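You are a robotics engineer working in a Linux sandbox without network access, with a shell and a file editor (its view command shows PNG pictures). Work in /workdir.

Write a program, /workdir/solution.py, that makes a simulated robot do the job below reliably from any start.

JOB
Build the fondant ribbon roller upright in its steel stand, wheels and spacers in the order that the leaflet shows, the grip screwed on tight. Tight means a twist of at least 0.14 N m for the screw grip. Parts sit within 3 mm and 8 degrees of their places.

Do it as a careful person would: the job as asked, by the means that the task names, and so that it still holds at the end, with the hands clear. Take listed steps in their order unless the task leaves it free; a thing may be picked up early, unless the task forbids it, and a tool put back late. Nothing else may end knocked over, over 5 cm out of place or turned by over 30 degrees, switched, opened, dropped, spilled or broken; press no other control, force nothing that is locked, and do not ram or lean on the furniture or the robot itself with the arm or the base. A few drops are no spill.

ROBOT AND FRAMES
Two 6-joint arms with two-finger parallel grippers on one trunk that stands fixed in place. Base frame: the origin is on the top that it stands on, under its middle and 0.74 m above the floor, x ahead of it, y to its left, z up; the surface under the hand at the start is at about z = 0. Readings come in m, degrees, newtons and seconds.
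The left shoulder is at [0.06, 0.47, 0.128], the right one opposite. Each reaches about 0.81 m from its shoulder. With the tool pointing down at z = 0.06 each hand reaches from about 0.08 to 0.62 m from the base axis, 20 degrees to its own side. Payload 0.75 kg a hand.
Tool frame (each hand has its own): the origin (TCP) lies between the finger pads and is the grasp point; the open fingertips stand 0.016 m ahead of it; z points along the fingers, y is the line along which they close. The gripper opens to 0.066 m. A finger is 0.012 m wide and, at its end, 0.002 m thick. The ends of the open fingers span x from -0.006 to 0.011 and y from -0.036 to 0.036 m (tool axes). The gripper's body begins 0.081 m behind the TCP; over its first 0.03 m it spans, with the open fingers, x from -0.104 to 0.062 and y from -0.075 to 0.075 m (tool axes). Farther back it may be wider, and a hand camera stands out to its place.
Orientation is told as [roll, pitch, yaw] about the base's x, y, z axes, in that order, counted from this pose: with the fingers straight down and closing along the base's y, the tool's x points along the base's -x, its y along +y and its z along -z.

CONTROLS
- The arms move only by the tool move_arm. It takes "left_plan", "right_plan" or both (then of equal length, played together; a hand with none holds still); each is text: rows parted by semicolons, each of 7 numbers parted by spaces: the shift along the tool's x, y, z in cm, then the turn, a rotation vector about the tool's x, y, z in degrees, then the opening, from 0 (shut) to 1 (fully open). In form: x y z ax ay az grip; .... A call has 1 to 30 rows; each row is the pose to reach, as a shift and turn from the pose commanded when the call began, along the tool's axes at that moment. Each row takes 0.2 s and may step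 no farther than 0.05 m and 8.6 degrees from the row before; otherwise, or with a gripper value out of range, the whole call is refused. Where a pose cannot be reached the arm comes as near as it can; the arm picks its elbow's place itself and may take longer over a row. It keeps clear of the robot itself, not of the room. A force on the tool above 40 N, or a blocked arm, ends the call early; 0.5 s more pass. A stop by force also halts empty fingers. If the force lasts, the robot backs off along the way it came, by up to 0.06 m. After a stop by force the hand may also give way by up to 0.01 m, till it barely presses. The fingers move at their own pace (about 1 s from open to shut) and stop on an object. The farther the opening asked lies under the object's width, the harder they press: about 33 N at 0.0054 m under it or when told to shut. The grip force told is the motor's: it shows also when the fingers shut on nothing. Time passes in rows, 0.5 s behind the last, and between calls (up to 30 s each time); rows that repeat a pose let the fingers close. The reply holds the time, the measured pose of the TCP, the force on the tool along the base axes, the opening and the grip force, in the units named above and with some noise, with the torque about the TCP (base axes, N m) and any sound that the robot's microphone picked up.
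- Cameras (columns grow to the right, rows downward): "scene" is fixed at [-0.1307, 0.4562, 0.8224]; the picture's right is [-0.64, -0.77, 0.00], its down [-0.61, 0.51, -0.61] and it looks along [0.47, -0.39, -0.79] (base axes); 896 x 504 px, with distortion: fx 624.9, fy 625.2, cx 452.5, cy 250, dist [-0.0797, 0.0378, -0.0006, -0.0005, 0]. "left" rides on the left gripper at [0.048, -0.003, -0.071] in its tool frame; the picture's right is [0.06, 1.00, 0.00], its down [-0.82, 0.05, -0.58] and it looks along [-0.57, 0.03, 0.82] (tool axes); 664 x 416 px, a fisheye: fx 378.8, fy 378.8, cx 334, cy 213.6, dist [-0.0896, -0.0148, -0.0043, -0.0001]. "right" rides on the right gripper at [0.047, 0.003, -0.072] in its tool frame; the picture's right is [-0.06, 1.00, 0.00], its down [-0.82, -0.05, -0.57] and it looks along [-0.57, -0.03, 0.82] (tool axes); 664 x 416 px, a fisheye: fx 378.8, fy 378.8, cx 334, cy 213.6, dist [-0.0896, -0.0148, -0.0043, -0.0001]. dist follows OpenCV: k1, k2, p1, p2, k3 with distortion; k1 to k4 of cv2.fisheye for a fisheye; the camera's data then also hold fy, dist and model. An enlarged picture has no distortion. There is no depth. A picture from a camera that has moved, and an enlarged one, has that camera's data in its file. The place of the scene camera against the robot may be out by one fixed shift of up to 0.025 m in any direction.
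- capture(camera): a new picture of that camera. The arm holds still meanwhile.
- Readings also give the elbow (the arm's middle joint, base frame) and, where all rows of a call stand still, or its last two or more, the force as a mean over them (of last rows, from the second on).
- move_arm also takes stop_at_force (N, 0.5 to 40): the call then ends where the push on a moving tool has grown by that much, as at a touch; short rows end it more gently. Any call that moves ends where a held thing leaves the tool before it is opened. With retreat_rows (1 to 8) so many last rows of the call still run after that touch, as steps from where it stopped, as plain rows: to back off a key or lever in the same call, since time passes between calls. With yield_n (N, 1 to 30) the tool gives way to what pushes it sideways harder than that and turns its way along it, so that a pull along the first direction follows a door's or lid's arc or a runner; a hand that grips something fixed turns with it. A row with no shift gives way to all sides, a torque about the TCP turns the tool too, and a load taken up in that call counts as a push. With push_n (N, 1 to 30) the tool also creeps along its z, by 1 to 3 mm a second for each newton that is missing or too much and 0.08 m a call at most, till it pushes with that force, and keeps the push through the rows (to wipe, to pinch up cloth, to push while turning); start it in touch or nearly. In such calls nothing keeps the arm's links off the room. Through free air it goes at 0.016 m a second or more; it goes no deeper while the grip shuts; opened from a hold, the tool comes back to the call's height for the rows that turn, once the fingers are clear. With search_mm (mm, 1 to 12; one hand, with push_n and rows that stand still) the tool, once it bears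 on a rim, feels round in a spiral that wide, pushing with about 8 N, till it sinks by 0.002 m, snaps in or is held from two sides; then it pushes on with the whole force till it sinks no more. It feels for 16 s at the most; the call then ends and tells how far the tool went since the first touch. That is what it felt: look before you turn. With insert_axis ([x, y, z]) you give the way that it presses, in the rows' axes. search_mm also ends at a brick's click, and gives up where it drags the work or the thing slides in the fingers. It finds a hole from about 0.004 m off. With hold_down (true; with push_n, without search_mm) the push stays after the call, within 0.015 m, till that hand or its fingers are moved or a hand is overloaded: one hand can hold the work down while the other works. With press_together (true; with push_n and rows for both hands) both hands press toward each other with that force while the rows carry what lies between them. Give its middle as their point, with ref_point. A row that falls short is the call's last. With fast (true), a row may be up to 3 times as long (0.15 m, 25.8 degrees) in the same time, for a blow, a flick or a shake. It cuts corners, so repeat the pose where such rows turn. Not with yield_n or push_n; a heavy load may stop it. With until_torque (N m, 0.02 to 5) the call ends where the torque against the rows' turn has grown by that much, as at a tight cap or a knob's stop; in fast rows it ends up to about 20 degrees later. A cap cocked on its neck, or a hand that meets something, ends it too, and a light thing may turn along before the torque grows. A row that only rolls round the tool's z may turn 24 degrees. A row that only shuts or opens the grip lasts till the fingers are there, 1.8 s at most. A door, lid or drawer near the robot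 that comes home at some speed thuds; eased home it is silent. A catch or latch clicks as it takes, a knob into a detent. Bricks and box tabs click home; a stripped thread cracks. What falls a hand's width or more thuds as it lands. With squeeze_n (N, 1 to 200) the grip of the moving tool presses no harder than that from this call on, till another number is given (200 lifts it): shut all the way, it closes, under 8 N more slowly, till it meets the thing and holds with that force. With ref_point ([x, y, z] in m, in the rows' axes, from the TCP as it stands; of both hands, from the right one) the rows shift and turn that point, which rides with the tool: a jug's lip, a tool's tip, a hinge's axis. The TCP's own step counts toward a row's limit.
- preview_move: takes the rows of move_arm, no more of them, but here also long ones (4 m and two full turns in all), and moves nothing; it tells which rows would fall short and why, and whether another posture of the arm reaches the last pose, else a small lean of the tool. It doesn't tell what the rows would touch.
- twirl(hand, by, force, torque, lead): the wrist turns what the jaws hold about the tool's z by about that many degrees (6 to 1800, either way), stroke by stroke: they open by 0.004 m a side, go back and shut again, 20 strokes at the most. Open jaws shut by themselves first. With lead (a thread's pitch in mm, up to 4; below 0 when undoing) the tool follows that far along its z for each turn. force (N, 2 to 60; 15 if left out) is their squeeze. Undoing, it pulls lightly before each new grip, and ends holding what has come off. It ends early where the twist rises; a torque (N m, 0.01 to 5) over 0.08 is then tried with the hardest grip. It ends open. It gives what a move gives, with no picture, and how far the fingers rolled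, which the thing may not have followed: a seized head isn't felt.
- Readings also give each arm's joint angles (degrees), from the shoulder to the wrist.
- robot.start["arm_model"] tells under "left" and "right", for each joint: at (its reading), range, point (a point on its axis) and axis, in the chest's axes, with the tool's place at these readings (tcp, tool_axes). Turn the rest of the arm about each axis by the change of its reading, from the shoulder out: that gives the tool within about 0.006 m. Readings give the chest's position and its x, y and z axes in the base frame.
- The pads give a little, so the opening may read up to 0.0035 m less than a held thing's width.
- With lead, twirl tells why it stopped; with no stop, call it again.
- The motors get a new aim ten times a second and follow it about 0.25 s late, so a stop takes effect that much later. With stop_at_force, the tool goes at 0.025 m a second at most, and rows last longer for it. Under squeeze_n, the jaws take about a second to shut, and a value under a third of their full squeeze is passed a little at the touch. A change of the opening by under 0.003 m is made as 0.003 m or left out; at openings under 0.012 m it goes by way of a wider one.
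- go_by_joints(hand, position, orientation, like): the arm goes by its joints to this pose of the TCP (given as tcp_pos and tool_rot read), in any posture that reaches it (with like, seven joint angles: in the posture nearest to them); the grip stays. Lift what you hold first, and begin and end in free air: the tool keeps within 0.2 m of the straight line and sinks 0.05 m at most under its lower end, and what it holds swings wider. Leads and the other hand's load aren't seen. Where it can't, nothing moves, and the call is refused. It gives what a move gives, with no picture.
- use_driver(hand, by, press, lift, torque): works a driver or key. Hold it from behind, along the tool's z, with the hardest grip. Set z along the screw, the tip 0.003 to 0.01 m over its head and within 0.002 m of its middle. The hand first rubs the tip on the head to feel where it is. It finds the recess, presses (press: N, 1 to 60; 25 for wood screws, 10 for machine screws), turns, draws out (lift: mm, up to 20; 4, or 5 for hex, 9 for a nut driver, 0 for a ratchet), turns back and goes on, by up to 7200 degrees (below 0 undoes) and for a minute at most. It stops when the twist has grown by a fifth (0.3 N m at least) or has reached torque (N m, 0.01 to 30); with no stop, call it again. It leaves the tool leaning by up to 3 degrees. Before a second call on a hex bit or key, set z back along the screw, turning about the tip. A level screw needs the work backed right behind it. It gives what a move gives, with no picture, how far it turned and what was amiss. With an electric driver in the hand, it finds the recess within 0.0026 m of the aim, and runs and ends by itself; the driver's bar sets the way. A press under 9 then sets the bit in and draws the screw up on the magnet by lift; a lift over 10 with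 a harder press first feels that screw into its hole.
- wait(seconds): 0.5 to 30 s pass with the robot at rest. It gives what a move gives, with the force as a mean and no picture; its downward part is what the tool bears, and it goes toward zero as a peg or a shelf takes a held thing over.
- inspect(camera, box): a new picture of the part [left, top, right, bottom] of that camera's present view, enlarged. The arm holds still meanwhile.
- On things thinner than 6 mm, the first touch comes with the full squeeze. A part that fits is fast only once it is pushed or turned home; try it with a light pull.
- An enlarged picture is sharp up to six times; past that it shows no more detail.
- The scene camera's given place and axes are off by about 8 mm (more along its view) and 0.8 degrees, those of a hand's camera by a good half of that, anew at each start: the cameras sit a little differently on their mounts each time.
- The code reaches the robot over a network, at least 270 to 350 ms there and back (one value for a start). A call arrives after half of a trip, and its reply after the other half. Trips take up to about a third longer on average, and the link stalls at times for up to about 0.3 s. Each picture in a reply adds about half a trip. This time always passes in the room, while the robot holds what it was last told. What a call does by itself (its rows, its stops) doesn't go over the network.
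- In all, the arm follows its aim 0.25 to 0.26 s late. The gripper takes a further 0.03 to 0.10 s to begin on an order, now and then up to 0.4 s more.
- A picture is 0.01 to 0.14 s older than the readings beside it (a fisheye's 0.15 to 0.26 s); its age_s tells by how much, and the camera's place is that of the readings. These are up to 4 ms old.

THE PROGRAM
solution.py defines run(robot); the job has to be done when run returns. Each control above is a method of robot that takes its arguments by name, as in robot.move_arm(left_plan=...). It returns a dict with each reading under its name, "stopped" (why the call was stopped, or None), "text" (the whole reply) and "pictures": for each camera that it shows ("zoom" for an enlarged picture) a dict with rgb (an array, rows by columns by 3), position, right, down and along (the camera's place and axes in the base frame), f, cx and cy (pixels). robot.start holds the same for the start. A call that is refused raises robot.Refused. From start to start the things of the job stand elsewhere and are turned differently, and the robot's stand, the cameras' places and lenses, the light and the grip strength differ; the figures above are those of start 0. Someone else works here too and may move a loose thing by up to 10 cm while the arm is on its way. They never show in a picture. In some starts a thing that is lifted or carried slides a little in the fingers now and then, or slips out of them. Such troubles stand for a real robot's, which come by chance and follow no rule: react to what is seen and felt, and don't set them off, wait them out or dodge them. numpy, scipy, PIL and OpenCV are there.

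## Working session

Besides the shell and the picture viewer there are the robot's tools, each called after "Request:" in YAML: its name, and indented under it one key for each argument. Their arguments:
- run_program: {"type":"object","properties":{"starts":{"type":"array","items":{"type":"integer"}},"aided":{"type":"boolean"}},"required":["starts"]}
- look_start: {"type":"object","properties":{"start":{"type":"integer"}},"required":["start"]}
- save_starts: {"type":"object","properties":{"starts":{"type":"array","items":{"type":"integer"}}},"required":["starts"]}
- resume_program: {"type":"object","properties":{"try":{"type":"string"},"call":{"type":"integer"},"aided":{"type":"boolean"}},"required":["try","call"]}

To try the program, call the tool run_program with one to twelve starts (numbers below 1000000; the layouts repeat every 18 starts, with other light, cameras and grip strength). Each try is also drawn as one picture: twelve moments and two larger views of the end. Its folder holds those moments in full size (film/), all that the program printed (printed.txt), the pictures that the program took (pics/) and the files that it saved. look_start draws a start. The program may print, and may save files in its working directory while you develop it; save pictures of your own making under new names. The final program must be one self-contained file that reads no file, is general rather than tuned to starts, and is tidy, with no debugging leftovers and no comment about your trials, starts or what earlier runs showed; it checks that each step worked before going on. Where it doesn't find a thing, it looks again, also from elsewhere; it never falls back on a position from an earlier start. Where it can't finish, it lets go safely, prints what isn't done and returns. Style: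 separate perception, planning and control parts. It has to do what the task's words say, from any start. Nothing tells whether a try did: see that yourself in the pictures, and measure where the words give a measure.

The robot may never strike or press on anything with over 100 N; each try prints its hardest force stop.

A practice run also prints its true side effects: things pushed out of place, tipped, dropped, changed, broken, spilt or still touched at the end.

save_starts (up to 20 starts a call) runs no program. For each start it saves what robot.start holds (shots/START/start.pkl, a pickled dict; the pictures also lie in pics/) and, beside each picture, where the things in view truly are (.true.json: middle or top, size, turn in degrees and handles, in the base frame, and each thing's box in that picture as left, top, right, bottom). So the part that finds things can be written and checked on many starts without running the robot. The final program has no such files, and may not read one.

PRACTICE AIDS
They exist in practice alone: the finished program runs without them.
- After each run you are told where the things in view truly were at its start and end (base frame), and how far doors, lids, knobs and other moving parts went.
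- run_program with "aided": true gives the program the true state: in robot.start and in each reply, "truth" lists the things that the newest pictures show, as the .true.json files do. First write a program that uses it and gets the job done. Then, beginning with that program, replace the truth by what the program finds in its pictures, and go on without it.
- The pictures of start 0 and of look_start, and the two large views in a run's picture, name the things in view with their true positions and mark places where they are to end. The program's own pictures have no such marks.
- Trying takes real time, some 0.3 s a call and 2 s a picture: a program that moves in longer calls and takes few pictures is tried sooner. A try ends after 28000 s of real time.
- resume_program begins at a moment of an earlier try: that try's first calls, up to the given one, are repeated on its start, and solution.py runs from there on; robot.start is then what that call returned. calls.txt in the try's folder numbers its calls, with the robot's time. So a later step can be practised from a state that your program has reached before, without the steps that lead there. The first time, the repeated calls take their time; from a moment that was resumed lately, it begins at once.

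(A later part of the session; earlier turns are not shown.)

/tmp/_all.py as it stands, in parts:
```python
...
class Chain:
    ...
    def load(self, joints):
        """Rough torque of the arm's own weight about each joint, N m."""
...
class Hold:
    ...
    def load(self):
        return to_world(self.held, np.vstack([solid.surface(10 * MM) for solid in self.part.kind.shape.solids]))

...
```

```bash
cd /workdir; cat src/p_control.py src/m_paths.py src/n_looks.py dev/harness.py dev/mk.sh
```

```text
# ----------------------------------------------------------------------------
# Control: soft joints with friction
# ----------------------------------------------------------------------------


class Friction:
    """How far each joint's command has to lead its reading; learnt from every free move.

    The lead is a sum of: a constant, sag under load, friction, and friction that grows with load.
    """

    TYPICAL = np.array([[0, 0, 0.20, 0], [0, -0.19, 0.60, 0.07], [0, -0.10, 0.45, 0],
                        [0, -0.2, 0.12, 0.7], [0, 0, 0.22, 0], [0, 0, 0.23, 0]]) * DEG
    DOUBT = np.array([[0.02, 0, 0.06, 0], [0.1, 0.04, 0.15, 0.02], [0.1, 0.04, 0.15, 0],
                      [0.02, 0.2, 0.06, 0.2], [0.02, 0.2, 0.06, 0], [0.02, 0, 0.06, 0]]) * DEG
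    NOISE = 0.15 * DEG

    def __init__(self, chain):
        self.chain = chain
        self.weights = self.TYPICAL.copy()
        self.doubt = np.array([np.diag(row**2) for row in self.DOUBT])

    def terms(self, joints, heading):
        load = self.chain.load(joints)
        return np.stack([np.ones(6), load, heading, heading * np.abs(load)], 1)

    def lead(self, joints, heading):
        return np.sum(self.terms(joints, heading) * self.weights, 1)

    def learn(self, joints, heading, lead, moved):
        terms = self.terms(joints, heading)
        surprise = lead - self.lead(joints, heading)
        for k in np.flatnonzero(moved & (np.abs(surprise) < 5 * self.NOISE)):
            spread = self.doubt[k] @ terms[k]
            gain = spread / (terms[k] @ spread + self.NOISE**2)
            self.weights[k] += gain * surprise[k]
            self.doubt[k] -= np.outer(gain, spread)


class Arm:
    """One arm. Poses and joint angles that go in and out are true ones, not readings."""

    ROW_SHIFT, ROW_TURN = 0.048, 8.3 * DEG

    def __init__(self, robot, side):
        self.robot, self.side, self.reply = robot, side, robot.start
        self.outward = 1 if side == "left" else -1
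        self.read_chain = Chain(np.add(robot.start["chest position"], robot.start["arm_model"][side]["point"][1]))
        self.calibration = Calibration(self.read_chain, self.read_pose(), robot.start["pictures"][side])
        self.chain = self.calibration.chain
        self.first_view = View(robot.start["pictures"][side], self.calibration, self.gap())
        self.friction = Friction(self.read_chain)
        self.opening = 1.0
        self.synchronise()

    def read_pose(self):
        turn = Rotation.from_euler("xyz", self.reply[self.side + "_tool_rot"], degrees=True)
        return frame(self.reply[self.side + "_tcp_pos"], turn.as_matrix() @ FINGERS_DOWN)

    def readings(self):
        return self.read_chain.joints(self.read_pose())

    def joints(self):
        return self.readings() + self.calibration.offsets

    def pose(self):
        return self.chain.pose(self.joints())

    def gap(self):
        return self.reply[self.side + "_finger_gap"]

    def look(self):
        return View(self.robot.capture(camera=self.side)["pictures"][self.side], self.calibration, self.gap())

    def outlook(self, joints):
        """A view without a picture of its own: it tells what the camera would see in this posture."""
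        view = copy.copy(self.first_view)
        view.joints, view.fingers = joints - self.calibration.offsets, finger_solids(self.gap())
        view.place()
        return view

    def look_closely(self, points):
        """An enlarged picture of the part of the hand's view that holds these points."""
        pixels = self.outlook(self.joints()).project(points)
        low, high = np.clip([pixels.min(0) - 15, pixels.max(0) + 15], 0, self.first_view.rgb.shape[1::-1]).astype(int).tolist()
        return View(self.robot.inspect(camera=self.side, box=low + high)["pictures"]["zoom"], self.calibration, self.gap())

    def synchronise(self):
        """Makes the robot's commanded pose known again, by commanding the place where the arm is."""
        self.heading = np.zeros(6)
        self.command = self.readings() + self.friction.lead(self.readings(), self.heading)
        pose = self.read_chain.pose(self.command)
        angles = Rotation.from_matrix(pose[:3, :3] @ FINGERS_DOWN).as_euler("xyz", degrees=True)
        self.reply = self.robot.go_by_joints(hand=self.side, position=pose[:3, 3].tolist(), orientation=angles.tolist(),
                                             like=list(self.reply[self.side + "_joint angles"]))

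    def send(self, commands, **options):
        """Plays joint commands as rows, adding rows where a step would be too long."""
        rows = [self.command]
        for command in commands:
            step = inverse(self.read_chain.pose(rows[-1])) @ self.read_chain.pose(command)
            count = int(max(length(step[:3, 3]) / self.ROW_SHIFT, length(rotation_vector(step[:3, :3])) / self.ROW_TURN)) + 1
            rows += list(np.linspace(rows[-1], command, count + 1)[1:])
        for chunk in np.array_split(np.array(rows[1:]), (len(rows) - 2) // 30 + 1):
            steps = inverse(self.read_chain.pose(self.command)) @ self.read_chain.pose(chunk)
            numbers = np.c_[steps[:, :3, 3] * 100, rotation_vector(steps[:, :3, :3]) / DEG, [self.opening] * len(chunk)]
            plan = "; ".join(" ".join(f"{number:.4f}" for number in row) for row in numbers)
            self.reply = self.robot.move_arm(**{self.side + "_plan": plan}, **options)
            self.command = chunk[-1]
            if self.reply["stopped"]:
                stopped = self.reply["stopped"]
                self.synchronise()
                raise Stopped(f"the {self.side} arm stopped: {stopped}")

    def follow(self, path, bias=0.0, **options):
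        """Runs along a path of joint angles, each command leading by what friction and sag will take."""
        if not np.isfinite(path).all():
            raise Trouble("a move lies out of the arm's reach")
        held, commands, run = self.readings(), [], np.zeros(6)
        for joints in path - self.calibration.offsets:
            moving = np.abs(joints - held) > 0.08 * DEG
            heading = np.where(moving, np.sign(joints - held), self.heading)
            run = np.where(heading == self.heading, run, 0) + moving * np.abs(joints - held)
            bias = np.where(heading == self.heading, bias, 0)
            self.heading, held = heading, np.where(moving, joints, held)
            commands.append(held + self.friction.lead(held, heading) + bias)
        self.send(commands + commands[-1:], **options)
        if not options:
            self.friction.learn(self.readings(), self.heading, self.command - self.readings(), run > DEG)

    def glide(self, pose, step=0.012, **options):
        """Moves the tool straight to a pose; joints that go on as before keep the lead that they have shown to need."""
        bias = self.command - self.readings() - self.friction.lead(self.readings(), self.heading)
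        self.follow(straight(self.chain, self.pose(), pose, step), np.clip(bias, -0.15 * DEG, 0.15 * DEG), **options)

    def rise(self, height, step=0.012):
        joints = raised(self.chain, self.pose(), height)
        if joints is None:
            raise Trouble(f"the {self.side} hand cannot rise from where it is")
        self.glide(self.chain.pose(joints), step)

    def sink(self, depth):
        """Lowers the tool slowly, and no farther than until it meets something."""
        with contextlib.suppress(Stopped):
            self.glide(shifted(self.pose(), -UP * depth), 0.004, stop_at_force=15)

    def centre(self, point, target):
        """Brings a point of the tool frame straight over a target, with the wrist alone: its joints stick least."""
        for _ in range(3):
            lever = self.pose()[:3, :3] @ point
            miss = (target - self.pose()[:3, 3] - lever)[:2]
            if length(miss) < 0.7 * MM:
                break
            jacobian = self.chain.jacobian(self.joints())[:, 3:5]
            effect = (jacobian[:3] + np.cross(jacobian[3:].T, lever).T)[:2]
            change = np.r_[0, 0, 0, np.linalg.solve(effect.T @ effect + 0.03**2 * np.eye(2), effect.T @ miss), 0]
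            heading = np.where(np.abs(change) > 0.03 * DEG, np.sign(change), self.heading)
            turned = self.readings() + change + self.friction.lead(self.readings(), 0.85 * heading)
            command = np.where(heading == self.heading, self.command + change, turned)
            self.heading = heading
            self.send([command, command])

    def set_fingers(self, gap):
        self.opening = gap / FULL_GAP
        self.send([self.command] * 2)

    def twirl(self, **options):
        """Turns what the fingers hold, stroke by stroke; tells why the robot stopped, if it did. The fingers end open."""
        self.reply = self.robot.twirl(hand=self.side, **options)
        self.opening = min(self.gap() / FULL_GAP, 1.0)
        return self.reply["stopped"]


class Hold:
    """A part in a hand."""

    def __init__(self, arm, part, grasp):
        self.arm, self.part, self.grasp = arm, part, grasp
        self.held = inverse(arm.pose()) @ part.pose  # the part's pose in the tool frame
        self.setbacks = 0

    def firm(self):
        return self.arm.opening == 0 and abs(self.arm.gap() - self.grasp.width) < 6 * MM

    def pose(self):
        return self.arm.pose() @ self.held

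    def tool_for(self, pose):
        return pose @ inverse(self.held)

    def load(self):
        return to_world(self.held, np.vstack([solid.surface(10 * MM) for solid in self.part.kind.shape.solids]))

    def check(self, view=None, others=()):
        """Makes sure that the part is still between the fingers, and sees how it sits there now."""
        kind = self.part.kind
        if not self.firm():
            raise Trouble(f"the fingers do not hold the {kind.name}")
        view = view or self.arm.look()
        fit = fit_in_hand(kind, self.held, view, others)
        trace("hand", view, kind, fit, view.tool @ self.held, others)
        if likeness(kind, fit, [view], others) < LIKELY:
            raise Trouble(f"the {kind.name} cannot be made out between the fingers")
        self.held = inverse(view.tool) @ fit.pose

    def bring_over(self, pose, others):
        """Brings the part to a pose from just above it, where it is checked once more."""
        self.arm.glide(shifted(self.tool_for(pose), UP * 6 * MM), 0.008)
        self.check(others=others)
        self.arm.glide(self.tool_for(pose), 0.004)
        self.arm.centre(self.held[:3, 3], pose[:3, 3])
        trace("over", miss=(self.pose()[:3, 3] - pose[:3, 3]) / MM, turn=rotation_vector((self.pose() @ inverse(pose))[:3, :3]) / DEG)


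# ----------------------------------------------------------------------------
# Planning: paths
# ----------------------------------------------------------------------------


def eased(count):
    """Shares of a way that start and end gently."""
    shares = np.arange(1, count + 1) / count
    return 0.35 * shares + 0.65 * (1 - np.cos(np.pi * shares)) / 2


def straight(chain, start, end, step):
    """Joint angles for a straight move of the tool, about step a row."""
    turn = rotation_vector(end[:3, :3] @ start[:3, :3].T)
    shares = eased(int(max(length(end[:3, 3] - start[:3, 3]), 0.3 * length(turn)) / step) + 1)[:, None]
    return chain.joints(frame(start[:3, 3] + shares * (end[:3, 3] - start[:3, 3]), rotation(shares * turn) @ start[:3, :3]))


def sweep(chain, corners, step=0.028):
    """Joint angles for a move through the given joint angles, with the tool going about step a row."""
    fine = np.vstack([np.linspace(a, b, 12) for a, b in zip(corners, corners[1:])])
    poses = chain.pose(fine)
    steps = inverse(poses[:-1]) @ poses[1:]
    way = np.r_[0, np.cumsum(np.maximum(length(steps[:, :3, 3]), 0.3 * length(rotation_vector(steps[:, :3, :3]))))]
    wanted = eased(int(way[-1] / step) + 2) * way[-1]
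    return np.stack([np.interp(wanted, way, joint) for joint in fine.T], 1)


def raised(chain, pose, rise):
    """Joint angles for the tool higher up; out of reach, it leans, then comes nearer to the shoulder. None if nothing helps."""
    inward = unit((chain.shoulder - pose[:3, 3]) * [1, 1, 0])
    yielding = np.arange(40)[:, None]
    axes = rotation(np.cross(UP, inward) * np.minimum(yielding, 12) * DEG) @ pose[:3, :3]
    joints = chain.joints(frame(pose[:3, 3] + UP * rise + inward * np.maximum(yielding - 12, 0) * 0.01, axes))
    return next(iter(joints[chain.allowed(joints) & (joints[:, 2] > 28 * DEG)]), None)


def route(chain, heights, start, end, gap, load=None):
    """A path of joint angles between two postures, rising over whatever is in the way."""
    def above(joints):
        higher = [raised(chain, chain.pose(joints), rise) for rise in (0.04, 0.08, 0.13, 0.19, 0.25)]
        return [joints] + [each for each in higher if each is not None]

    def rooms(corners):
        return np.minimum(*heights.rooms(chain, sweep(chain, corners, 0.012), gap, load))

    def cost(corners):
        return np.sum(np.interp(rooms(corners) / MM, [-1, 4, 10, 20, 28], [200, 30, 5, 0.5, 0]) + 0.25)

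    corners = min(([start, up, down, end] for up in above(start) for down in above(end)), key=cost)
    if not np.trim_zeros(rooms(corners) >= 0).all():
        raise Trouble("the arm has no free way")
    return sweep(chain, corners)


# ----------------------------------------------------------------------------
# Planning: where to look from
# ----------------------------------------------------------------------------

SIGHT = np.array([-np.sin(27 * DEG), 0, np.cos(27 * DEG)])  # the middle of the camera's clear view, in the tool frame

# Survey stations of the left arm (mirrored for the right one): the aim's offset from the middle of the work,
# and the tool's yaw, tilt and side lean in degrees. They differ widely so that they pin down the arm's errors.
STATIONS = [(0.0, -0.09, -110, 7, 4), (0.03, 0.21, -81, -16, -11), (-0.02, -0.1, -82, -16, 18),
            (0.12, 0.11, -102, 20, -14), (0.01, 0.1, 10, 4, -7), (0.0, -0.15, 41, -28, -1)]

# Where to look as well, a row at a time, while something is missing: aims on the top, and the tool's yaw.
FURTHER_LOOKS = [[(x, y, yaw) for y in ys for x in (0.42, 0.2, 0.0)] for yaw in (-45, 30) for ys in ((0.3, 0.1), (-0.1, -0.3))]


def station_postures(arm, middle, station):
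    """Two postures a sidestep apart, high over everything, that look at a station's aim; none if out of reach."""
    dx, dy, yaw, tilt, side = station
    axes = tool_axes(arm.outward * yaw * DEG, tilt * DEG, arm.outward * side * DEG)
    sight = axes @ SIGHT
    place = middle + [dx, arm.outward * dy, 0] - sight * 0.33 / max(-sight[2], 0.6) - axes @ arm.calibration.mount[:3, 3]
    place = np.array([min(place[0], 0.42), place[1], max(place[2], 0.245)])
    for _ in range(30):
        joints = arm.chain.joints(frame(place + np.outer([-0.022, 0.022], axes[:, 1]), axes))
        if arm.chain.allowed(joints).all() and np.all(joints[:, 2] > 30 * DEG) and length(place[:2]) > 0.2:
            return list(joints)
        place[:2] += 0.012 * unit([0.25, 0.42 * arm.outward] - place[:2])
    return []


def parking_posture(arm):
    return arm.chain.joints(frame([0.26, 0.5 * arm.outward, 0.30], tool_axes(0)))


def lookout(hold, pose, points):
    """The posture, with the held part next to this pose, from which the camera sees points past that part."""
    arm, tool = hold.arm, hold.tool_for(pose)
    back = -unit(tool[:3, 0] * [1, 1, 0])
    options = []
    for rise, aside in itertools.product((0.015, 0.03, 0.05), np.arange(-0.02, 0.06, 0.004)):
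        joints = raised(arm.chain, shifted(tool, back * aside), rise)
        if joints is not None:
            view = arm.outlook(joints)
            seen = view.shows(points, Shape(), pose, [(hold.part.kind.shape, view.tool @ hold.held)])
            options.append((seen.mean() - 3 * np.hypot(rise, aside), joints))
    if not options:
        raise Trouble(f"the {arm.side} arm cannot bring the {hold.part.kind.name} to its place")
    return max(options, key=lambda option: option[0])[1]


import pickle as _pk, time as _tm, os as _os, traceback as _tb
np.set_printoptions(linewidth=200,suppress=True,precision=1)
_R=None; _N=[0]; _OUT=[]
def _say(s): _OUT.append(s); open('trace.txt','a').write(s+'\n')
class _P(_pk.Pickler):
    def persistent_id(s,o):
        if isinstance(o,Logged): return ('robot',)
        if isinstance(o,type) and globals().get(o.__name__) is o and o.__module__==Job.__module__: return ('g',o.__name__)
        if isinstance(o,(Kind,Grasp)): return next((('g',k) for k,v in globals().items() if v is o),None)
class _U(_pk.Unpickler):
    def persistent_load(s,p): return _R if p[0]=='robot' else globals()[p[1]]
def checkpoint(job,tag,extra={}):
    for a in job.arms: a.reply={k:v for k,v in a.reply.items() if k!='pictures'}
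    n=_R.base+_R.calls(); _P(open(f'ck_{n}_{tag}.pkl','wb')).dump((job,extra,n,_R.st)); _say(f'== {tag} call {n} t={_R.t:.0f}')
def trace(tag,view=None,kind=None,fit=None,before=None,others=(),**kw):
    s=''
    if tag=='trouble':
        import sys; _say(f'!! {sys.exc_info()[1]} @{[f.name for f in _tb.extract_tb(sys.exc_info()[2])][1:]}'); return checkpoint(kw['job'],'trouble')
    if tag=='rate':
        if not .3<kw['score']<.75: return
        kw['kind']=kind; del kw['quiet']
    if view is not None:
        shape=getattr(kind,'shape',kind); lk=likeness(kind,fit,[view],others) if kind in ORDER else fit.support
        _N[0]+=1; d=fit.pose@inverse(before)
        s=f'#{_N[0]} c{_R.base+_R.calls()} {getattr(kind,"name","")[:6]} lk {lk:.2f} sup {fit.support:.2f}/{fit.count} moved {(fit.pose[:3,3]-before[:3,3])/MM} {rotation_vector(d[:3,:3])/DEG}'
        P=view.project(EdgeSearch(shape,fit.pose,[view],.002,others).points); P=P if len(P) else view.project(fit.pose[:3,3])[None]
        c=(P.min(0)+P.max(0))/2; r=max((P.max(0)-P.min(0)).max()*.75,45); k=150/r
        im=cv2.warpAffine(view.rgb,np.array([[k,0,150-k*c[0]],[0,k,150-k*c[1]]]),(300,300),flags=cv2.INTER_CUBIC)
        for u,v in (P-c)*k+150: cv2.circle(im,(int(round(u)),int(round(v))),1,(255,0,0),-1)
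        cv2.putText(im,f'{_N[0]} {tag} {lk:.2f}',(3,14),0,.5,(0,160,0),2); cv2.imwrite(f'tr_{_N[0]:03d}.jpg',im[...,::-1])
        _R.note(tag,n=_N[0],kind=getattr(kind,'name',''),pose=fit.pose,before=before,tool=view.tool,cam=view.pose,support=fit.support,lk=lk,count=fit.count)
    _say(f' {tag} {s} '+' '.join(f'{k}={round(v,4) if isinstance(v,float) else v}' for k,v in kw.items()).replace('array',''))
class Logged:
    def __init__(s,r): s._r=r; s.start=r.start; s.Refused=r.Refused; s.st=s.strip(r.start); s.log=[('start',{},s.st)]; s.t=0; s.base=0
    def strip(s,r):
        d={k:v for k,v in r.items() if k!='pictures'}
        d['pictures']={c:{k:v for k,v in p.items() if k!='rgb'} for c,p in r.get('pictures',{}).items()}
        return d
    def calls(s): return sum(e[0] not in('note','start') for e in s.log)
    def note(s,tag,**kw): s.log.append(('note',dict(tag=tag,**kw),{'pictures':{}}))
    def save(s): _pk.dump(s.log,open('log.pkl','wb'))
    def __getattr__(s,name):
        def f(**kw):
            t=_tm.time(); r=getattr(s._r,name)(**kw); d=s.strip(r); d['real']=_tm.time()-t; s.t=d.get('t',s.t); s.log.append((name,kw,d))
            if d.get('stopped'): _say(f'   stop c{s.base+s.calls()} {name}: {d["stopped"]}')
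            snd=[l for l in d.get('text','').split('\n') if 'sound' in l or 'heard' in l]
            if snd: _say(f'   c{s.base+s.calls()} {snd}')
            if s.t>TLIMIT: raise KeyboardInterrupt
            return r
        return f
TLIMIT=1900
def restore(path):
    job,extra,n,st=_U(open(path,'rb')).load(); _R.base=n; _R.st=st; _R.log[0]=('start',{},st); return job,extra
def run(robot):
    global _R
    cv2.setNumThreads(1); _R=Logged(robot)
    try: dev_run(_R)
    except BaseException: print(_tb.format_exc()[-500:]); _say(_tb.format_exc())
    finally: _R.save(); print('cpu',round(_tm.process_time()),'t',_R.t)
def dev_run(robot):
    job=restore(RESUME)[0] if RESUME else Job(robot)
    for k in range(FIRST,min(LAST,len(ORDER))+1):
        job.reach_stage(k); checkpoint(job,str(k))
    job.withdraw(); print('DONE')
#!/bin/bash
# usage: mk.sh [first last resume-file extra.py]
cd /workdir
{ cat src/[a-y]_*.py dev/harness.py; echo "FIRST,LAST,RESUME=${1:-0},${2:-99},'${3}'"; [ -n "$4" ] && cat $4; } > solution.py
python -m py_compile solution.py
```

```bash
cd /workdir; cat src/k_room.py src/l_grasps.py; cat dev/lib.py dev/ck.py dev/mont.py dev/ed.py
```

```text
# ----------------------------------------------------------------------------
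# Planning: the room that the hands have
# ----------------------------------------------------------------------------


def disk(radius):
    span = np.arange(-int(radius), int(radius) + 1)
    return (np.hypot(span[:, None], span) <= radius + 0.3).astype(np.uint8)


def carried(poses, points):
    """Points of the tool frame at each of many tool poses."""
    return np.einsum("pij,nj->pni", poses[:, :3, :3], points) + poses[:, None, :3, 3]


@functools.lru_cache
def finger_points(gap):
    return np.vstack([points for solid in finger_solids(gap)
                      for points in (solid.surface(14 * MM), [p for p in solid.surface(4 * MM) if p[2] > -8 * MM])])


BODY_POINTS = np.vstack([solid.surface(16 * MM) for solid in HAND_BODY])


class HeightMap:
    """The height of whatever stands on the top, grown by a series of margins."""

    CELL = 2 * MM
    CORNERS = WORK_AREA + [[-0.2], [0.2]]
    MARGINS = np.array([0, 2, 4, 7, 10, 14, 20, 28]) * MM
    ROBOT = [((0.0, 0.0), 0.05, 0.6), ((0.06, 0.47), 0.10, 0.16), ((0.06, -0.47), 0.10, 0.16)]  # place, radius, height

    def __init__(self, clutter, parts):
        self.top = np.zeros(np.int32((self.CORNERS[1] - self.CORNERS[0]) / self.CELL), np.float32)
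        np.maximum.at(self.top, self.cells(clutter), clutter[:, 2])
        self.top = cv2.dilate(self.top, disk(1))
        for place, radius, height in self.ROBOT:
            self.add_column(circle(radius, height, 20)[0] + [*place, 0])
        for part in parts:
            for solid in part.kind.shape.solids:
                self.add_column(to_world(part.pose, solid.corners))
        self.levels = [cv2.dilate(self.top, disk(margin / self.CELL)) + margin for margin in self.MARGINS]

    def cells(self, points):
        index = np.clip(np.rint((points[..., :2] - self.CORNERS[0]) / self.CELL).astype(int), 0, np.array(self.top.shape) - 1)
        return index[..., 0], index[..., 1]

    def add_column(self, corners):
        column = np.zeros_like(self.top)
        outline = cv2.convexHull(np.int32((corners[:, 1::-1] - self.CORNERS[0, ::-1]) / self.CELL * 16))
        self.top = np.maximum(self.top, cv2.fillConvexPoly(column, outline, float(corners[:, 2].max()), shift=4))

    def room(self, points):
        """For each set of points, the widest margin that all of them keep; below zero if they keep none."""
        rows, columns = self.cells(points)
        room, clear = np.full(len(points), -MM), np.arange(len(points))
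        for margin, level in zip(self.MARGINS, self.levels):
            clear = clear[np.all(points[clear, :, 2] > level[rows[clear], columns[clear]], 1)]
            room[clear] = margin
        return room

    def rooms(self, chain, joints, gap, load=None):
        """The room of the fingers (with the points of a load), and that of the hand's body and the arm."""
        tools, elbows, wrists, _ = chain.links(joints)
        shares = np.linspace(0, 1, 8)[:, None, None]
        links = np.concatenate([elbows + shares * (wrists - elbows), elbows + shares / 3 * (chain.shoulder - elbows)])
        arm_clear = self.room(links.swapaxes(0, 1) - 0.03 * UP) >= self.MARGINS[-1]
        fingers = finger_points(round(gap, 3))
        return (self.room(carried(tools, fingers if load is None else np.vstack([fingers, load]))),
                np.where(arm_clear, self.room(carried(tools, BODY_POINTS)), -MM))

    def free_spots(self, radius):
        """Places on the bare top in front of the robot with nothing within radius, the roomiest first."""
        taken = cv2.morphologyEx(np.uint8(self.top > 0), cv2.MORPH_CLOSE, disk(8))
        space = ndimage.distance_transform_edt(~ndimage.binary_fill_holes(taken)) * self.CELL
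        places = level_grid((0.06, -0.36), (0.50, 0.37), 0, 0.02).reshape(-1, 3)
        spots = []
        for place in places[np.argsort(-space[self.cells(places)])]:
            if space[self.cells(place)] > radius and all(length(place - spot) > 0.05 for spot in spots):
                spots.append(place)
        return spots[:14]


class Scene:
    """All that is known to stand on the top."""

    def __init__(self, stand):
        self.stand, self.axis = Part(STAND, stand), shifted(stand, UP * SOCKET_FLOOR)
        self.built, self.loose, self.pegs, self.clutter = [], [], [], np.zeros((0, 3))

    def seat(self):
        """The pose of the next part when it is in its place."""
        return shifted(self.axis, UP * sum(FLANGE_TOP if part.kind is SPINDLE else part.kind.height for part in self.built))

    def tip(self):
        return to_world(self.axis, UP * SPINDLE.height)

    def on_axis(self, part):
        return part.pose[2, 2] > np.cos(8 * DEG) and length(part.pose[:2, 3] - self.axis[:2, 3]) < 4 * MM

    def add_built(self, part):
        part.pose = self.seat()
        self.loose.remove(part)
        self.built.append(part)

    def parts(self):
        return [self.stand] + self.built + self.loose

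    def update(self, loose, points):
        """Takes over newly found loose parts, and as clutter the points that no known thing explains."""
        self.loose = loose
        self.pegs = [peg for peg in self.pegs if all(part.distance(peg.pose[:3, 3] + UP * PEG_SEAT) > 5 * MM for part in loose)]
        self.pegs += [Part(PEG, frame(part.pose[:3, 3] * [1, 1, 0])) for part in loose if self.on_peg(part)]
        for part in self.parts() + self.pegs:
            distance, smear = part.distance(points), 0.035 if part.kind in RINGS else 0.02
            apart = (distance > smear) | (points[:, 2] > part.corners()[:, 2].max() + 8 * MM) | (points[:, 2] < 1.5 * BOARD_TOP)
            points = points[(distance > 8 * MM) & apart]
        low = points[:, 2] < 2 * BOARD_TOP
        points[low, 2] = BOARD_TOP / 2  # a fingertip may graze a board, if there is no better way
        self.clutter = np.vstack([self.without_specks(points[low], 0), self.without_specks(points[~low], 0.025)])

    def without_specks(self, points, smear):
        """Leaves out patches that are small, or that are only the smear which stereo draws round a known part."""
        cells = tuple(np.int32((points[:, :2] - HeightMap.CORNERS[0]) / (6 * MM)).T)
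        taken = np.zeros(np.max(cells, 1, initial=0) + 1, bool)
        taken[cells] = True
        patch = ndimage.label(taken, np.ones((3, 3)))[0][cells]
        apart = np.all([part.distance(points) > smear for part in self.parts()], 0)
        return points[np.bincount(patch, apart)[patch] > 25]

    @staticmethod
    def on_peg(part):
        return part.kind in RINGS and upright(part.pose) and part.pose[2, 3] == PEG_SEAT

    def heights(self, without=None):
        return HeightMap(self.clutter, [part for part in self.parts() + self.pegs if part is not without])

    def heights_for_taking(self, part):
        """The heights with the ground under a ring that is off its peg: the fingers cannot reach below it."""
        things = self.parts() + self.pegs
        if part.kind in RINGS and not self.on_peg(part):
            things.append(Part(MAT, frame([*part.pose[:2, 3], max(part.corners()[:, 2].min() - MM, 0)])))
        return HeightMap(self.clutter, things)


# ----------------------------------------------------------------------------
# Planning: grasps, and the steps that bring a part to its place
# ----------------------------------------------------------------------------

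Grasp = namedtuple("Grasp", "pose width cost")  # pose: the tool in the part's frame
Goal = namedtuple("Goal", "poses entry")  # where a part may be let go, best first; it comes down from the height entry
HOVER = 0.05  # the hands come down on loose parts from this far above
SPINS = frame(axes=about(2, np.arange(24) * 15 * DEG))


def grasp_across(height, width, lean, depth, cost=0.0, x=PAD_X):
    """Fingers on either side of a part's axis at this height, leaning from it by lean degrees; lengths in mm."""
    return Grasp(frame(UP * height * MM, tool_axes(0, lean * DEG)) @ frame([-x, 0, -depth * MM]), width * MM, cost)


SCREWING_GRASP = grasp_across(17, 27.7, 0, 8, x=0.0)


def grasps_of(part):
    kind, steep = part.kind, [sign * lean for lean in (35, 42, 50, 57) for sign in (-1, 1)]
    if kind is SPINDLE:
        return ([grasp_across(height, 12, lean, 8, cost + abs(lean) / 10)
                 for height, cost in ((110, 0), (132, 1)) for lean in (0, -10, 10, -20, 20)]
                + [grasp_across(76, 12, lean, 8, 4) for lean in steep]
                + [grasp_across(69, 12, lean, 8) for lean in (-110, -90, -70, 70, 90, 110)])
    if kind is GRIP:
        by_ends = [Grasp(frame(UP * 23.6 * MM, about(0, sign * np.pi / 2)) @ frame([-PAD_X, 0, -7.5 * MM]), 47.3 * MM, 1.5)
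                   for sign in (-1, 1)]
        return ([SCREWING_GRASP] + by_ends + [grasp_across(32, 27.7, lean, 8, 0.5) for lean in (-20, 20, -160, 160, 180)]
                + [grasp_across(26, 27.7, lean, 8) for lean in steep + [-140, -130, 130, 140]]
                + [grasp_across(height, 27.7, lean, depth, cost + abs(height - 24) / 15) for height in (13, 24, 36)
                   for lean in (-110, -90, -70, 70, 90, 110) for depth, cost in ((8, 0), (12, 1.5))])
    leans = [0, -10, 10, -20, 20, -30, 30] + [-42, 42, -50, 50, -90, 90] * (not Scene.on_peg(part))
    return [grasp_across(kind.height / MM / 2, kind.width / MM, lean, depth, cost + min(abs(lean), 50) / 10)
            for lean in leans for depth, cost in ((8, 0), (11.5, 1.5), (14.5, 4))]


def opening_for(grasp):
    return min(grasp.width + 16 * MM, FULL_GAP)


def goal_of(kind, scene):
    """Where the next part may be let go: rings slide the last of the way, and the grip is set on the rod's tip."""
    if kind is SPINDLE:
        return Goal(scene.seat() @ frame(np.outer((1, 8, 15), UP) * MM), STAND.height + 0.02)
    entry = scene.tip()[2] + 0.012
    if kind is GRIP:
        return Goal(frame([scene.tip() - UP * 3 * MM]), entry)
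    poses = scene.seat() @ frame(np.outer((3, 7, 11, 15, 20, 26, 33), UP) * MM)
    return Goal(poses[poses[:, 2, 3] < entry - 0.02], entry)


def posture_costs(chain, tools, rise, heights, gap):
    """How awkward each tool pose is; infinite where it, or the way down to it from rise above, is out of reach or blocked."""
    joints, above = chain.joints(tools), chain.joints(shifted(tools, np.multiply.outer(rise, UP)))
    costs = np.full(len(tools), np.inf)
    possible = chain.allowed(joints) & chain.allowed(above) & (np.abs(above - joints).max(-1) < 50 * DEG)
    possible &= np.abs(tools[:, 2, 1]) < np.sin(25 * DEG)
    if possible.any():
        fingers, body = heights.rooms(chain, joints[possible], gap)
        spare = np.minimum(np.minimum(above - chain.LOW, chain.HIGH - above), np.minimum(joints - chain.LOW, chain.HIGH - joints))
        costs[possible] = (np.interp(fingers / MM, [-1, 0, 2, 4, 7], [np.inf, 5, 2, 0.5, 0])
                           + np.interp(body / MM, [2, 4, 7, 10, 14, 20, 28], [np.inf, 12, 6, 3, 1.5, 0.5, 0])
                           + np.sum(np.maximum(1 - spare[possible] / (20 * DEG), 0), 1) * 2
                           + np.abs(joints[possible, 5]) / np.pi + 12 * np.abs(tools[possible, 2, 1]))
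    return np.nan_to_num(costs, nan=np.inf, posinf=np.inf)


def level_y(pose):
    """The pose turned about its own z axis so that, if it leans, its y axis is level."""
    if upright(pose):
        return pose
    y = unit(np.cross(UP, pose[:3, 2]))
    return frame(pose[:3, 3], np.c_[np.cross(y, pose[:3, 2]), y, pose[:3, 2]])


def cost_table(chains, heights, poses, grasps, rise=HOVER):
    """Posture costs by a part's pose, arm, grasp and turn about the part's axis."""
    spun = np.array([level_y(pose) for pose in poses])[:, None] @ SPINS
    rise = np.repeat(np.broadcast_to(rise, len(poses)), len(SPINS))
    table = [[posture_costs(chain, (spun @ grasp.pose).reshape(-1, 4, 4), rise, heights, opening_for(grasp)).reshape(spun.shape[:2])
              for grasp in grasps] for chain in chains]
    return np.moveaxis(np.array(table), 2, 0)


def resting_poses(kind, heights):
    """Poses in which a part can be put down on the way, to be taken again otherwise."""
    poses = []
    for spot in heights.free_spots(kind.width / 2 + 0.02):
        poses.append(frame(spot))
        if kind in (SPINDLE, GRIP, WIDE_SPACER):
            lean, height = RESTS[kind][0]
            poses += [frame(spot + UP * height, about(2, yaw) @ about(1, lean)) @ frame(-middle_of(kind))
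                      for yaw in np.arange(8) * np.pi / 4]
    axis = np.linspace(0, kind.height, 8)[:, None] * UP
    return [pose for pose in poses
            if not heights.levels[-1][heights.cells(to_world(pose, axis))].max() > HeightMap.MARGINS[-1] + MM]


Step = namedtuple("Step", "arm grasp tool rest")  # take the part with the tool here; put it down at rest, unless that is None


def plan_step(chains, scene, part, goal):
    """The next step on the cheapest way of a part to its goal: straight there, or by one or two regrasps."""
    grasps, heights = grasps_of(part), scene.heights(without=part)
    own = np.array([grasp.cost for grasp in grasps])
    taking = cost_table(chains, scene.heights_for_taking(part), [part.pose], grasps)[0]
    placing = cost_table(chains, heights, goal.poses, grasps, goal.entry - goal.poses[:, 2, 3])
    placing = (placing + 0.6 * np.arange(len(placing))[:, None, None, None]).min(0)
    placing = placing.reshape(placing.shape[:2] + (4, 6)).min(2).max(2) if part.kind is SPINDLE else placing.min(2)
    if part.kind is GRIP:
        placing[:, [grasp is not SCREWING_GRASP for grasp in grasps]] = np.inf
    regrasp = 20.0 if part.kind in RINGS else 10.0
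    onward, rests = [placing], [None]
    if (taking.min(2) + own + placing).min() > regrasp:
        poses = resting_poses(part.kind, heights)
        if poses:
            resting = cost_table(chains, heights, poses, grasps).min(3)
            after = placing
            for _ in range(2):
                via = resting + (resting + own + after).min((1, 2))[:, None, None] + regrasp
                after = np.minimum(placing, via.min(0))
            onward, rests = onward + list(via), rests + poses
    total = np.array(onward) + taking.min(2) + own
    if not np.isfinite(total.min()):
        raise Trouble(f"no hand has room to move the {part.kind.name}")
    rest, arm, grasp = np.unravel_index(total.argmin(), total.shape)
    tool = level_y(part.pose) @ SPINS[taking[arm, grasp].argmin()] @ grasps[grasp].pose
    return Step(arm, grasps[grasp], tool, rests[rest])


def plan_regrip(chains, scene, grip):
    """The step that takes hold of the screw grip where it sits on the rod."""
    costs = cost_table(chains, scene.heights(without=grip), [grip.pose], [SCREWING_GRASP], 5 * MM)[0, :, 0]
    if not np.isfinite(costs.min()):
        raise Trouble("no hand reaches the screw grip on the rod")
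    arm, spin = np.unravel_index(costs.argmin(), costs.shape)
    return Step(arm, SCREWING_GRASP, grip.pose @ SPINS[spin] @ SCREWING_GRASP.pose, None)


def best_placing(chain, heights, goal, held, gap, spins=SPINS):
    """Of a goal's poses, turned about their axes, the one that the arm reaches best with the part as it is held."""
    poses = goal.poses[:, None] @ spins
    rise = (goal.entry - poses[..., 2, 3]).ravel()
    costs = posture_costs(chain, (poses @ inverse(held)).reshape(-1, 4, 4), rise, heights, gap).reshape(poses.shape[:2])
    costs += 0.6 * np.arange(len(poses))[:, None]
    if not np.isfinite(costs.min()):
        raise Trouble("the hand has no room to put the part down")
    return poses[np.unravel_index(costs.argmin(), costs.shape)]


import glob,pickle,json,sys,time
_src=''.join(open(f).read() for f in sorted(glob.glob('/workdir/src/[a-y]_*.py')))
open('/tmp/_all.py','w').write(_src); exec(compile(_src,'/tmp/_all.py','exec'))
from PIL import Image
np.set_printoptions(linewidth=220,suppress=True,precision=2)
cv2.setNumThreads(1)
def trace(tag,*a,**k):
    if VERBOSE: print(" ",tag,*[f"{n}={np.round(v,2) if not isinstance(v,str) else v}" for n,v in k.items() if n!="quiet"])
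VERBOSE=0
def loadpic(path):
    p=json.load(open(path[:-4]+'.json')); p['rgb']=np.array(Image.open(path).convert('RGB')); return p
def readpose(d,h): return frame(d[h+'_tcp_pos'],Rotation.from_euler('xyz',d[h+'_tool_rot'],degrees=True).as_matrix()@FINGERS_DOWN)
def things(T): return T['things'] if isinstance(T,dict) else T
def draw(view,shape,pose,img,scale=1,col=(255,0,0),others=()):
    s=EdgeSearch(shape,pose,[view],.002,others)
    for u,v in (view.project(s.points)+.5)*scale-.5: cv2.circle(img,(int(round(u)),int(round(v))),1 if scale>2 else 0,col,-1)
def mont(ims,cols,out):
    h=max(i.shape[0] for i in ims); w=max(i.shape[1] for i in ims); M=np.zeros((h*((len(ims)+cols-1)//cols),w*cols,3),np.uint8)
    for k,i in enumerate(ims): M[k//cols*h:k//cols*h+i.shape[0],k%cols*w:k%cols*w+i.shape[1]]=i
    Image.fromarray(M).save(out)
class Run:
    def __init__(s,run):
        if not run.startswith('/'): run=glob.glob('/workdir/runs/'+run+'*')[0] if not '_' in run else '/workdir/runs/'+run
        s.dir=run; s.L=pickle.load(open(run+'/log.pkl','rb')); s.st=st=s.L[0][2]
        s.cal={h:Calibration(Chain([.06,.47*k,.128]),readpose(st,h),dict(st['pictures'][h],rgb=loadpic(run+f'/pics/000_{h}.png')['rgb'])) for h,k in (('left',1),('right',-1))}
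        fs=[f for f in sorted(glob.glob(run+'/pics/*.png'),key=lambda f:int(f.split('/')[-1].split('_')[0])) if '/000_' not in f]; s.pics=[]; last=st
        for i,(n,kw,d) in enumerate(s.L[1:]):
            if 'left_tcp_pos' in d: last=d
            if n in('capture','inspect'): s.pics.append(dict(f=fs.pop(0),side=kw['camera'],last=last,zoom=n=='inspect',i=i+1))
        s.T=things(st.get('truth',[]))
    def view(s,k):
        p=s.pics[k]; pic=loadpic(p['f']); h=p['side']
        if p['zoom']: pic['dist']=[1/3,2/15,17/315,62/2835]
        return View(pic,s.cal[h],p['last'][h+'_finger_gap'])
    def true(s,name): return [t for t in s.T if t['name']==name]
def surveyed(run,redo=False,n=24):
    import os
    R=Run(run); f=f'/tmp/cal_{R.dir.split("/")[-1]}.pkl'
    if redo or not os.path.exists(f):
        S=Surveyor(list(R.cal.values()))
        for k in range(n): S.add(R.view(k))
        R.S=S; pickle.dump(([c.errors for c in R.cal.values()],[(m.kind.name,m.place) for m in S.rings()]),open(f,'wb'))
    e,R.rings=pickle.load(open(f,'rb'))
    for c,x in zip(R.cal.values(),e): c.set_errors(x)
    R.views=[R.view(k) for k in range(n)]
    A=np.array([p for n,p in R.rings])[:,:2]
    if R.T:
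        B=np.array([min([np.array(t['centre'][:2]) for t in R.true(n)],key=lambda c:length(c-p[:2])) for n,p in R.rings]); a=A-A.mean(0); b=B-B.mean(0)
        th=np.arctan2((b[:,0]*a[:,1]-b[:,1]*a[:,0]).sum(),(a*b).sum()); Q=about(2,th); R.W=frame(np.r_[A.mean(0),0]-Q@np.r_[B.mean(0),0],Q); R.res=length(to_world(R.W,np.c_[B,B[:,0]*0])[:,:2]-A); R.th=th
    return R
RUNS=['007_start27']+[f'008_start{s}' for s in (18,19,21,22,23,24,26,29,30,31,33,45)]
exec(open('/workdir/dev/lib.py').read())
class U(pickle.Unpickler):
    def persistent_load(s,p): return None if p[0]=='robot' else globals()[p[1]]
def load(path): return U(open(path,'rb')).load()
def hmimg(H,x=(-.12,.6),y=(-.42,.45),k=2):
    i0,j0=H.cells(np.array([x[0],y[0]])); i1,j1=H.cells(np.array([x[1],y[1]])); T=H.top[i0:i1,j0:j1]
    im=cv2.applyColorMap(np.uint8(np.clip(np.sqrt(T/.2)*255,0,255)),cv2.COLORMAP_TURBO)[...,::-1].copy(); im[T==0]=0
    return cv2.resize(im[::-1,::-1],None,fx=k,fy=k,interpolation=0)
import sys
from PIL import Image, ImageDraw
out=sys.argv[1]; cols=int(sys.argv[2]); w=int(sys.argv[3]); fs=sys.argv[4:]
ims=[Image.open(f).convert('RGB') for f in fs]
h=max(int(w*i.height/i.width) for i in ims)
M=Image.new('RGB',(w*cols,h*((len(ims)+cols-1)//cols)))
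for k,(i,f) in enumerate(zip(ims,fs)):
    i=i.resize((w,int(w*i.height/i.width)),Image.LANCZOS); ImageDraw.Draw(i).text((3,3),f.split('/')[-1],fill=(255,0,0)); M.paste(i,((k%cols)*w,(k//cols)*h))
M.save(out)
def sub(f,a,b,cnt=1):
    f='/workdir/'+f if not f.startswith('/') else f
    s=open(f).read(); assert a in s,(f,a); open(f,'w').write(s.replace(a,b) if cnt==0 else s.replace(a,b,cnt))
```

```bash
cd /workdir; cat runs/010_start36/trace.txt | cut -c1-220 | head -40; echo; tail -22 runs/010_start42/trace.txt | cut -c1-330; echo; tail -14 runs/010_start46/trace.txt | cut -c1-330
```

```text
 rate  score=0.7258 at=[471.8 337.7   0. ] z=[0. 0. 1.] kind=spindle
 rate  score=0.6917 at=[471.5 338.   10. ] z=[0. 0. 1.] kind=spindle
 rate  score=0.3043 at=[462.6 323.3  18.4] z=[0.6 0.8 0.2] kind=spindle
 rate  score=0.3041 at=[309.8 -12.7  10. ] z=[0. 0. 1.] kind=spindle
 rate  score=0.3002 at=[310.2 -12.2   0. ] z=[0. 0. 1.] kind=spindle
 rate  score=0.4163 at=[309.9  -6.3  48. ] z=[-0.  0. -1.] kind=screw grip
 rate  score=0.4019 at=[309.9  -7.    0. ] z=[0. 0. 1.] kind=screw grip
 rate  score=0.327 at=[511.2 -78.2  23.9] z=[-0.   1.   0.1] kind=screw grip
 rate  score=0.3012 at=[507.6 -72.9  32. ] z=[-0.2  1.  -0.1] kind=screw grip
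 map  parts=13 views=24 odd=[('spindle', ([471.8, 337.7,   0. ]), ([0., 0., 1.])), ('screw grip', ([330.7, -11. ,  17.2]), ([-1. ,  0.2, -0.1]))]
== 0 call 54 t=129
 take #1 c56 spindl lk 0.70 sup 0.45/257 moved [-1.4 -1.1  0. ] [ 0.   0.  -1.2] arm=left tilt=0.0 rest=False
 shut  miss=[ 0.4 -0.6 -1.1] gap=0.0108
 hand #2 c67 spindl lk 0.72 sup 0.48/199 moved [1.7 0.2 2.5] [-0.1 -0.5  2. ] 
 hand #3 c68 spindl lk 0.81 sup 0.55/124 moved [-0.2  0.3  1. ] [0.2 0.3 4.8] 
 stand #4 c68 stand lk 0.70 sup 0.70/121 moved [0.  0.5 0. ] [0.  0.  0.3] 
 hand #5 c70 spindl lk 0.91 sup 0.54/195 moved [ 1.4 -2.3 -0.7] [-2.3 -1.2  9.4] 
 over  miss=[ 0.2 -0.1 -0.4] turn=[-0.1 -0.  -0. ]
   stop c72 move_arm: stopped in row 5 (left hand): the force on the tool changed by as much as was asked; the commanded pose now lies on the row's line, as far along as the tool got
 hand #6 c74 spindl lk 0.95 sup 0.57/200 moved [-1.5  1.2  0.9] [0.5 0.7 1.8] 
 in  miss=[-1.4  3.1 33.8] stopped=None
!! the spindle did not go into the socket @['mount', 'into_stand']
== trouble call 74 t=203
 hand #7 c77 spindl lk 0.97 sup 0.58/200 moved [-0.7  2.3  0.2] [ 2.1  0.7 -2.1] 
 hand #8 c78 spindl lk 1.16 sup 0.72/124 moved [0.2 1.3 0.3] [ 1.3 -0.2  2. ] 
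 stand #9 c78 stand lk 0.79 sup 0.79/100 moved [0.  0.3 0. ] [ 0.  0. -0.] 
 hand #10 c80 spindl lk 0.99 sup 0.65/200 moved [-0.4 -0.   0.1] [-0.3  0.2  1.2] 
 over  miss=[0.  0.3 1.1] turn=[-0.1  0.1  0.1]
   stop c82 move_arm: stopped in row 5 (left hand): the force on the tool changed by as much as was asked; the commanded pose now lies on the row's line, as far along as the tool got
 hand #11 c84 spindl lk 0.94 sup 0.61/202 moved [0.4 3.4 0.3] [ 1.9 -0.3  2.8] 
 in  miss=[ 1.4  5.4 35.2] stopped=None
!! the spindle did not go into the socket @['mount', 'into_stand']
== trouble call 84 t=217
 hand #12 c87 spindl lk 1.04 sup 0.66/202 moved [ 0.  -0.2  0.1] [-0.1 -0.  -4.3] 
 hand #13 c88 spindl lk 1.16 sup 0.73/126 moved [0.4 0.3 0.1] [ 0.5 -0.2 -0.1] 
 stand #14 c88 stand lk 0.72 sup 0.72/101 moved [-0.1  0.6  0. ] [0. 0. 0.] 
 hand #15 c90 spindl lk 0.97 sup 0.65/202 moved [-0.3 -0.7  0.1] [-0.8  0.1 -1.8] 
 over  miss=[-0.2  0.9 -1.3] turn=[ 0.3 -0.  -0.1]
   stop c95 move_arm: stopped in row 5 (left hand): the force on the tool changed by as much as was asked; the commanded pose now lies on the row's line, as far along as the tool got
 hand #16 c97 spindl lk 1.08 sup 0.67/203 moved [-0.1  0.9  0.2] [0.5 0.  2.9] 

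 shut  miss=[0.1 0.4 1.2] gap=0.0258
 hand #80 c430 screw  lk 0.72 sup 0.43/116 moved [ 0.4 -1.2  0.6] [-0.3 -0.1  0. ] 
 tip #81 c430  lk 0.44 sup 0.44/48 moved [-1.4  0.   0. ] [0. 0. 0.] 
 hand #82 c432 screw  lk 0.73 sup 0.44/121 moved [-1.3  2.3  0.5] [ 0.1 -0.  -0. ] 
 over  miss=[ 0.4 -0.4 -1.1] turn=[-0.1 -0.  -0. ]
== over call 433 t=939
 in  miss=[-0.4 -1.   1.4] force=[2.5, -3.4, 14.7]
 twirl  stopped=None tail=ingers rolled: 293.0
strokes: 9 z=[-0.1 -0.6 16.3]
 twirl  stopped=None tail=ingers rolled: 551.0
strokes: 6 z=[ 0.4 -0.2 11.4]
 twirl  stopped=None tail=ingers rolled: 661.0
strokes: 7 z=[ 0.5 -1.3  9.5]
 twirl  stopped=None tail=ingers rolled: 400.0
strokes: 6 z=[ 0.1 -2.1  8. ]
   stop c439 twirl: the twist at the wrist rose to the torque asked for
 twirl  stopped=the twist at the wrist rose to the torque asked for tail=ingers rolled: 297.0
strokes: 5
stopped: the twist at the wrist rose to the torque asked for z=[ 0.1 -2.   5. ]
== twirled call 439 t=1252
 built #83 c443 screw  lk 0.63 sup 0.38/193 moved [1.1 0.8 0.4] [ 0.  0. -0.] 
== 13 call 443 t=1256

strokes: 6 z=[-1.4 -3.1  9.8]
 twirl  stopped=None tail=ingers rolled: 8.0
strokes: 3 z=[-3.6 -6.6 10.9]
 twirl  stopped=None tail=ingers rolled: 14.0
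strokes: 3 z=[-4.5 -8.5 14.3]
 twirl  stopped=None tail=ingers rolled: 462.0
strokes: 5 z=[-2.4 -6.  16.8]
   stop c403 twirl: the twist at the wrist rose to the torque asked for
 twirl  stopped=the twist at the wrist rose to the torque asked for tail=ingers rolled: 292.0
strokes: 4
stopped: the twist at the wrist rose to the torque asked for z=[-0.4 -4.8 15.7]
== twirled call 403 t=1311
 built #82 c407 screw  lk 0.63 sup 0.38/192 moved [-0.4  0.8  0.1] [0. 0. 0.] 
== 13 call 407 t=1316
```

```bash
cd /workdir; cat runs/010_start40/trace.txt | tail -20; ls runs/010_start44; cat runs/010_start44/trace.txt runs/010_start44/printed.txt | cut -c1-200; tail -5 runs/010_start44/calls.txt | cut -c1-200; cat runs/010_start52/trace.txt | cut -c1-200; python - <<'E'
import pickle
L=pickle.load(open('/workdir/runs/010_start40/log.pkl','rb'))
for n,kw,d in L: print(n,kw,{k:v for k,v in d.items() if 'joint' in k or 'tcp' in k or 'rot' in k})
E
```

```text
  File "solution.py", line 2022, in dev_run
    job=restore(RESUME)[0] if RESUME else Job(robot)
                                          ~~~^^^^^^^
  File "solution.py", line 1667, in __init__
    self.arms = [Arm(robot, side) for side in ("left", "right")]
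                 ~~~^^^^^^^^^^^^^
  File "solution.py", line 1495, in __init__
    self.synchronise()
    ~~~~~~~~~~~~~~~~^^
  File "solution.py", line 1534, in synchronise
    angles = Rotation.from_matrix(pose[:3, :3] @ FINGERS_DOWN).as_euler("xyz", degrees=True)
             ~~~~~~~~~~~~~~~~~~~~^^^^^^^^^^^^^^^^^^^^^^^^^^^^^
  File "scipy/spatial/transform/_rotation.pyx", line 1159, in scipy.spatial.transform._rotation.Rotation.from_matrix
    u, s, vh = gufunc(a, signature=signature)
               ~~~~~~^^^^^^^^^^^^^^^^^^^^^^^^
    raise LinAlgError("SVD did not converge")
numpy.linalg.LinAlgError: SVD did not converge

calls.txt
film
film.png
pics
printed.txt
solution.py
trace.txt
 rate  score=0.737 at=[335.2 207.6  20. ] z=[0. 0. 1.] kind=stitch wheel
50 119.0 s capture
51 124.6 s move_arm
52 125.0 s capture
53 126.9 s move_arm
54 127.2 s capture
start {} {'left_tcp_pos': [0.2861, 0.2099, 0.2875], 'left_tool_rot': [0.4, 0.2, 0.0], 'left_joint angles': [49.1, -1.4, 0.0, 80.3, 0.0, 101.6, 49.0], 'right_tcp_pos': [0.3525, -0.0318, 0.2227], 'right_tool_rot': [-0.6, 0.5, 0.2], 'right_joint angles': [56.2, 49.0, 0.0, 12.7, 0.2, 119.1, 56.1]}
go_by_joints {'hand': 'left', 'position': [0.28508290771650463, 0.21112124824410208, 0.29458993964099567], 'orientation': [-0.524939851254503, -0.6165393333577694, 0.005351543077960296], 'like': [49.1, -1.4, 0.0, 80.3, 0.0, 101.6, 49.0]} {'left_tcp_pos': [0.2863, 0.2099, 0.2876], 'left_tool_rot': [0.4, 0.2, -0.1], 'left_joint angles': [49.1, -1.4, 0.0, 80.3, -0.1, 101.6, 49.0], 'right_tcp_pos': [0.3526, -0.032, 0.2228], 'right_tool_rot': [-0.6, 0.4, 0.1], 'right_joint angles': [56.2, 49.2, 0.0, 12.3, 0.1, 119.3, 56.1]}cat: runs/010_start52/trace.txt: No such file or directory
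```

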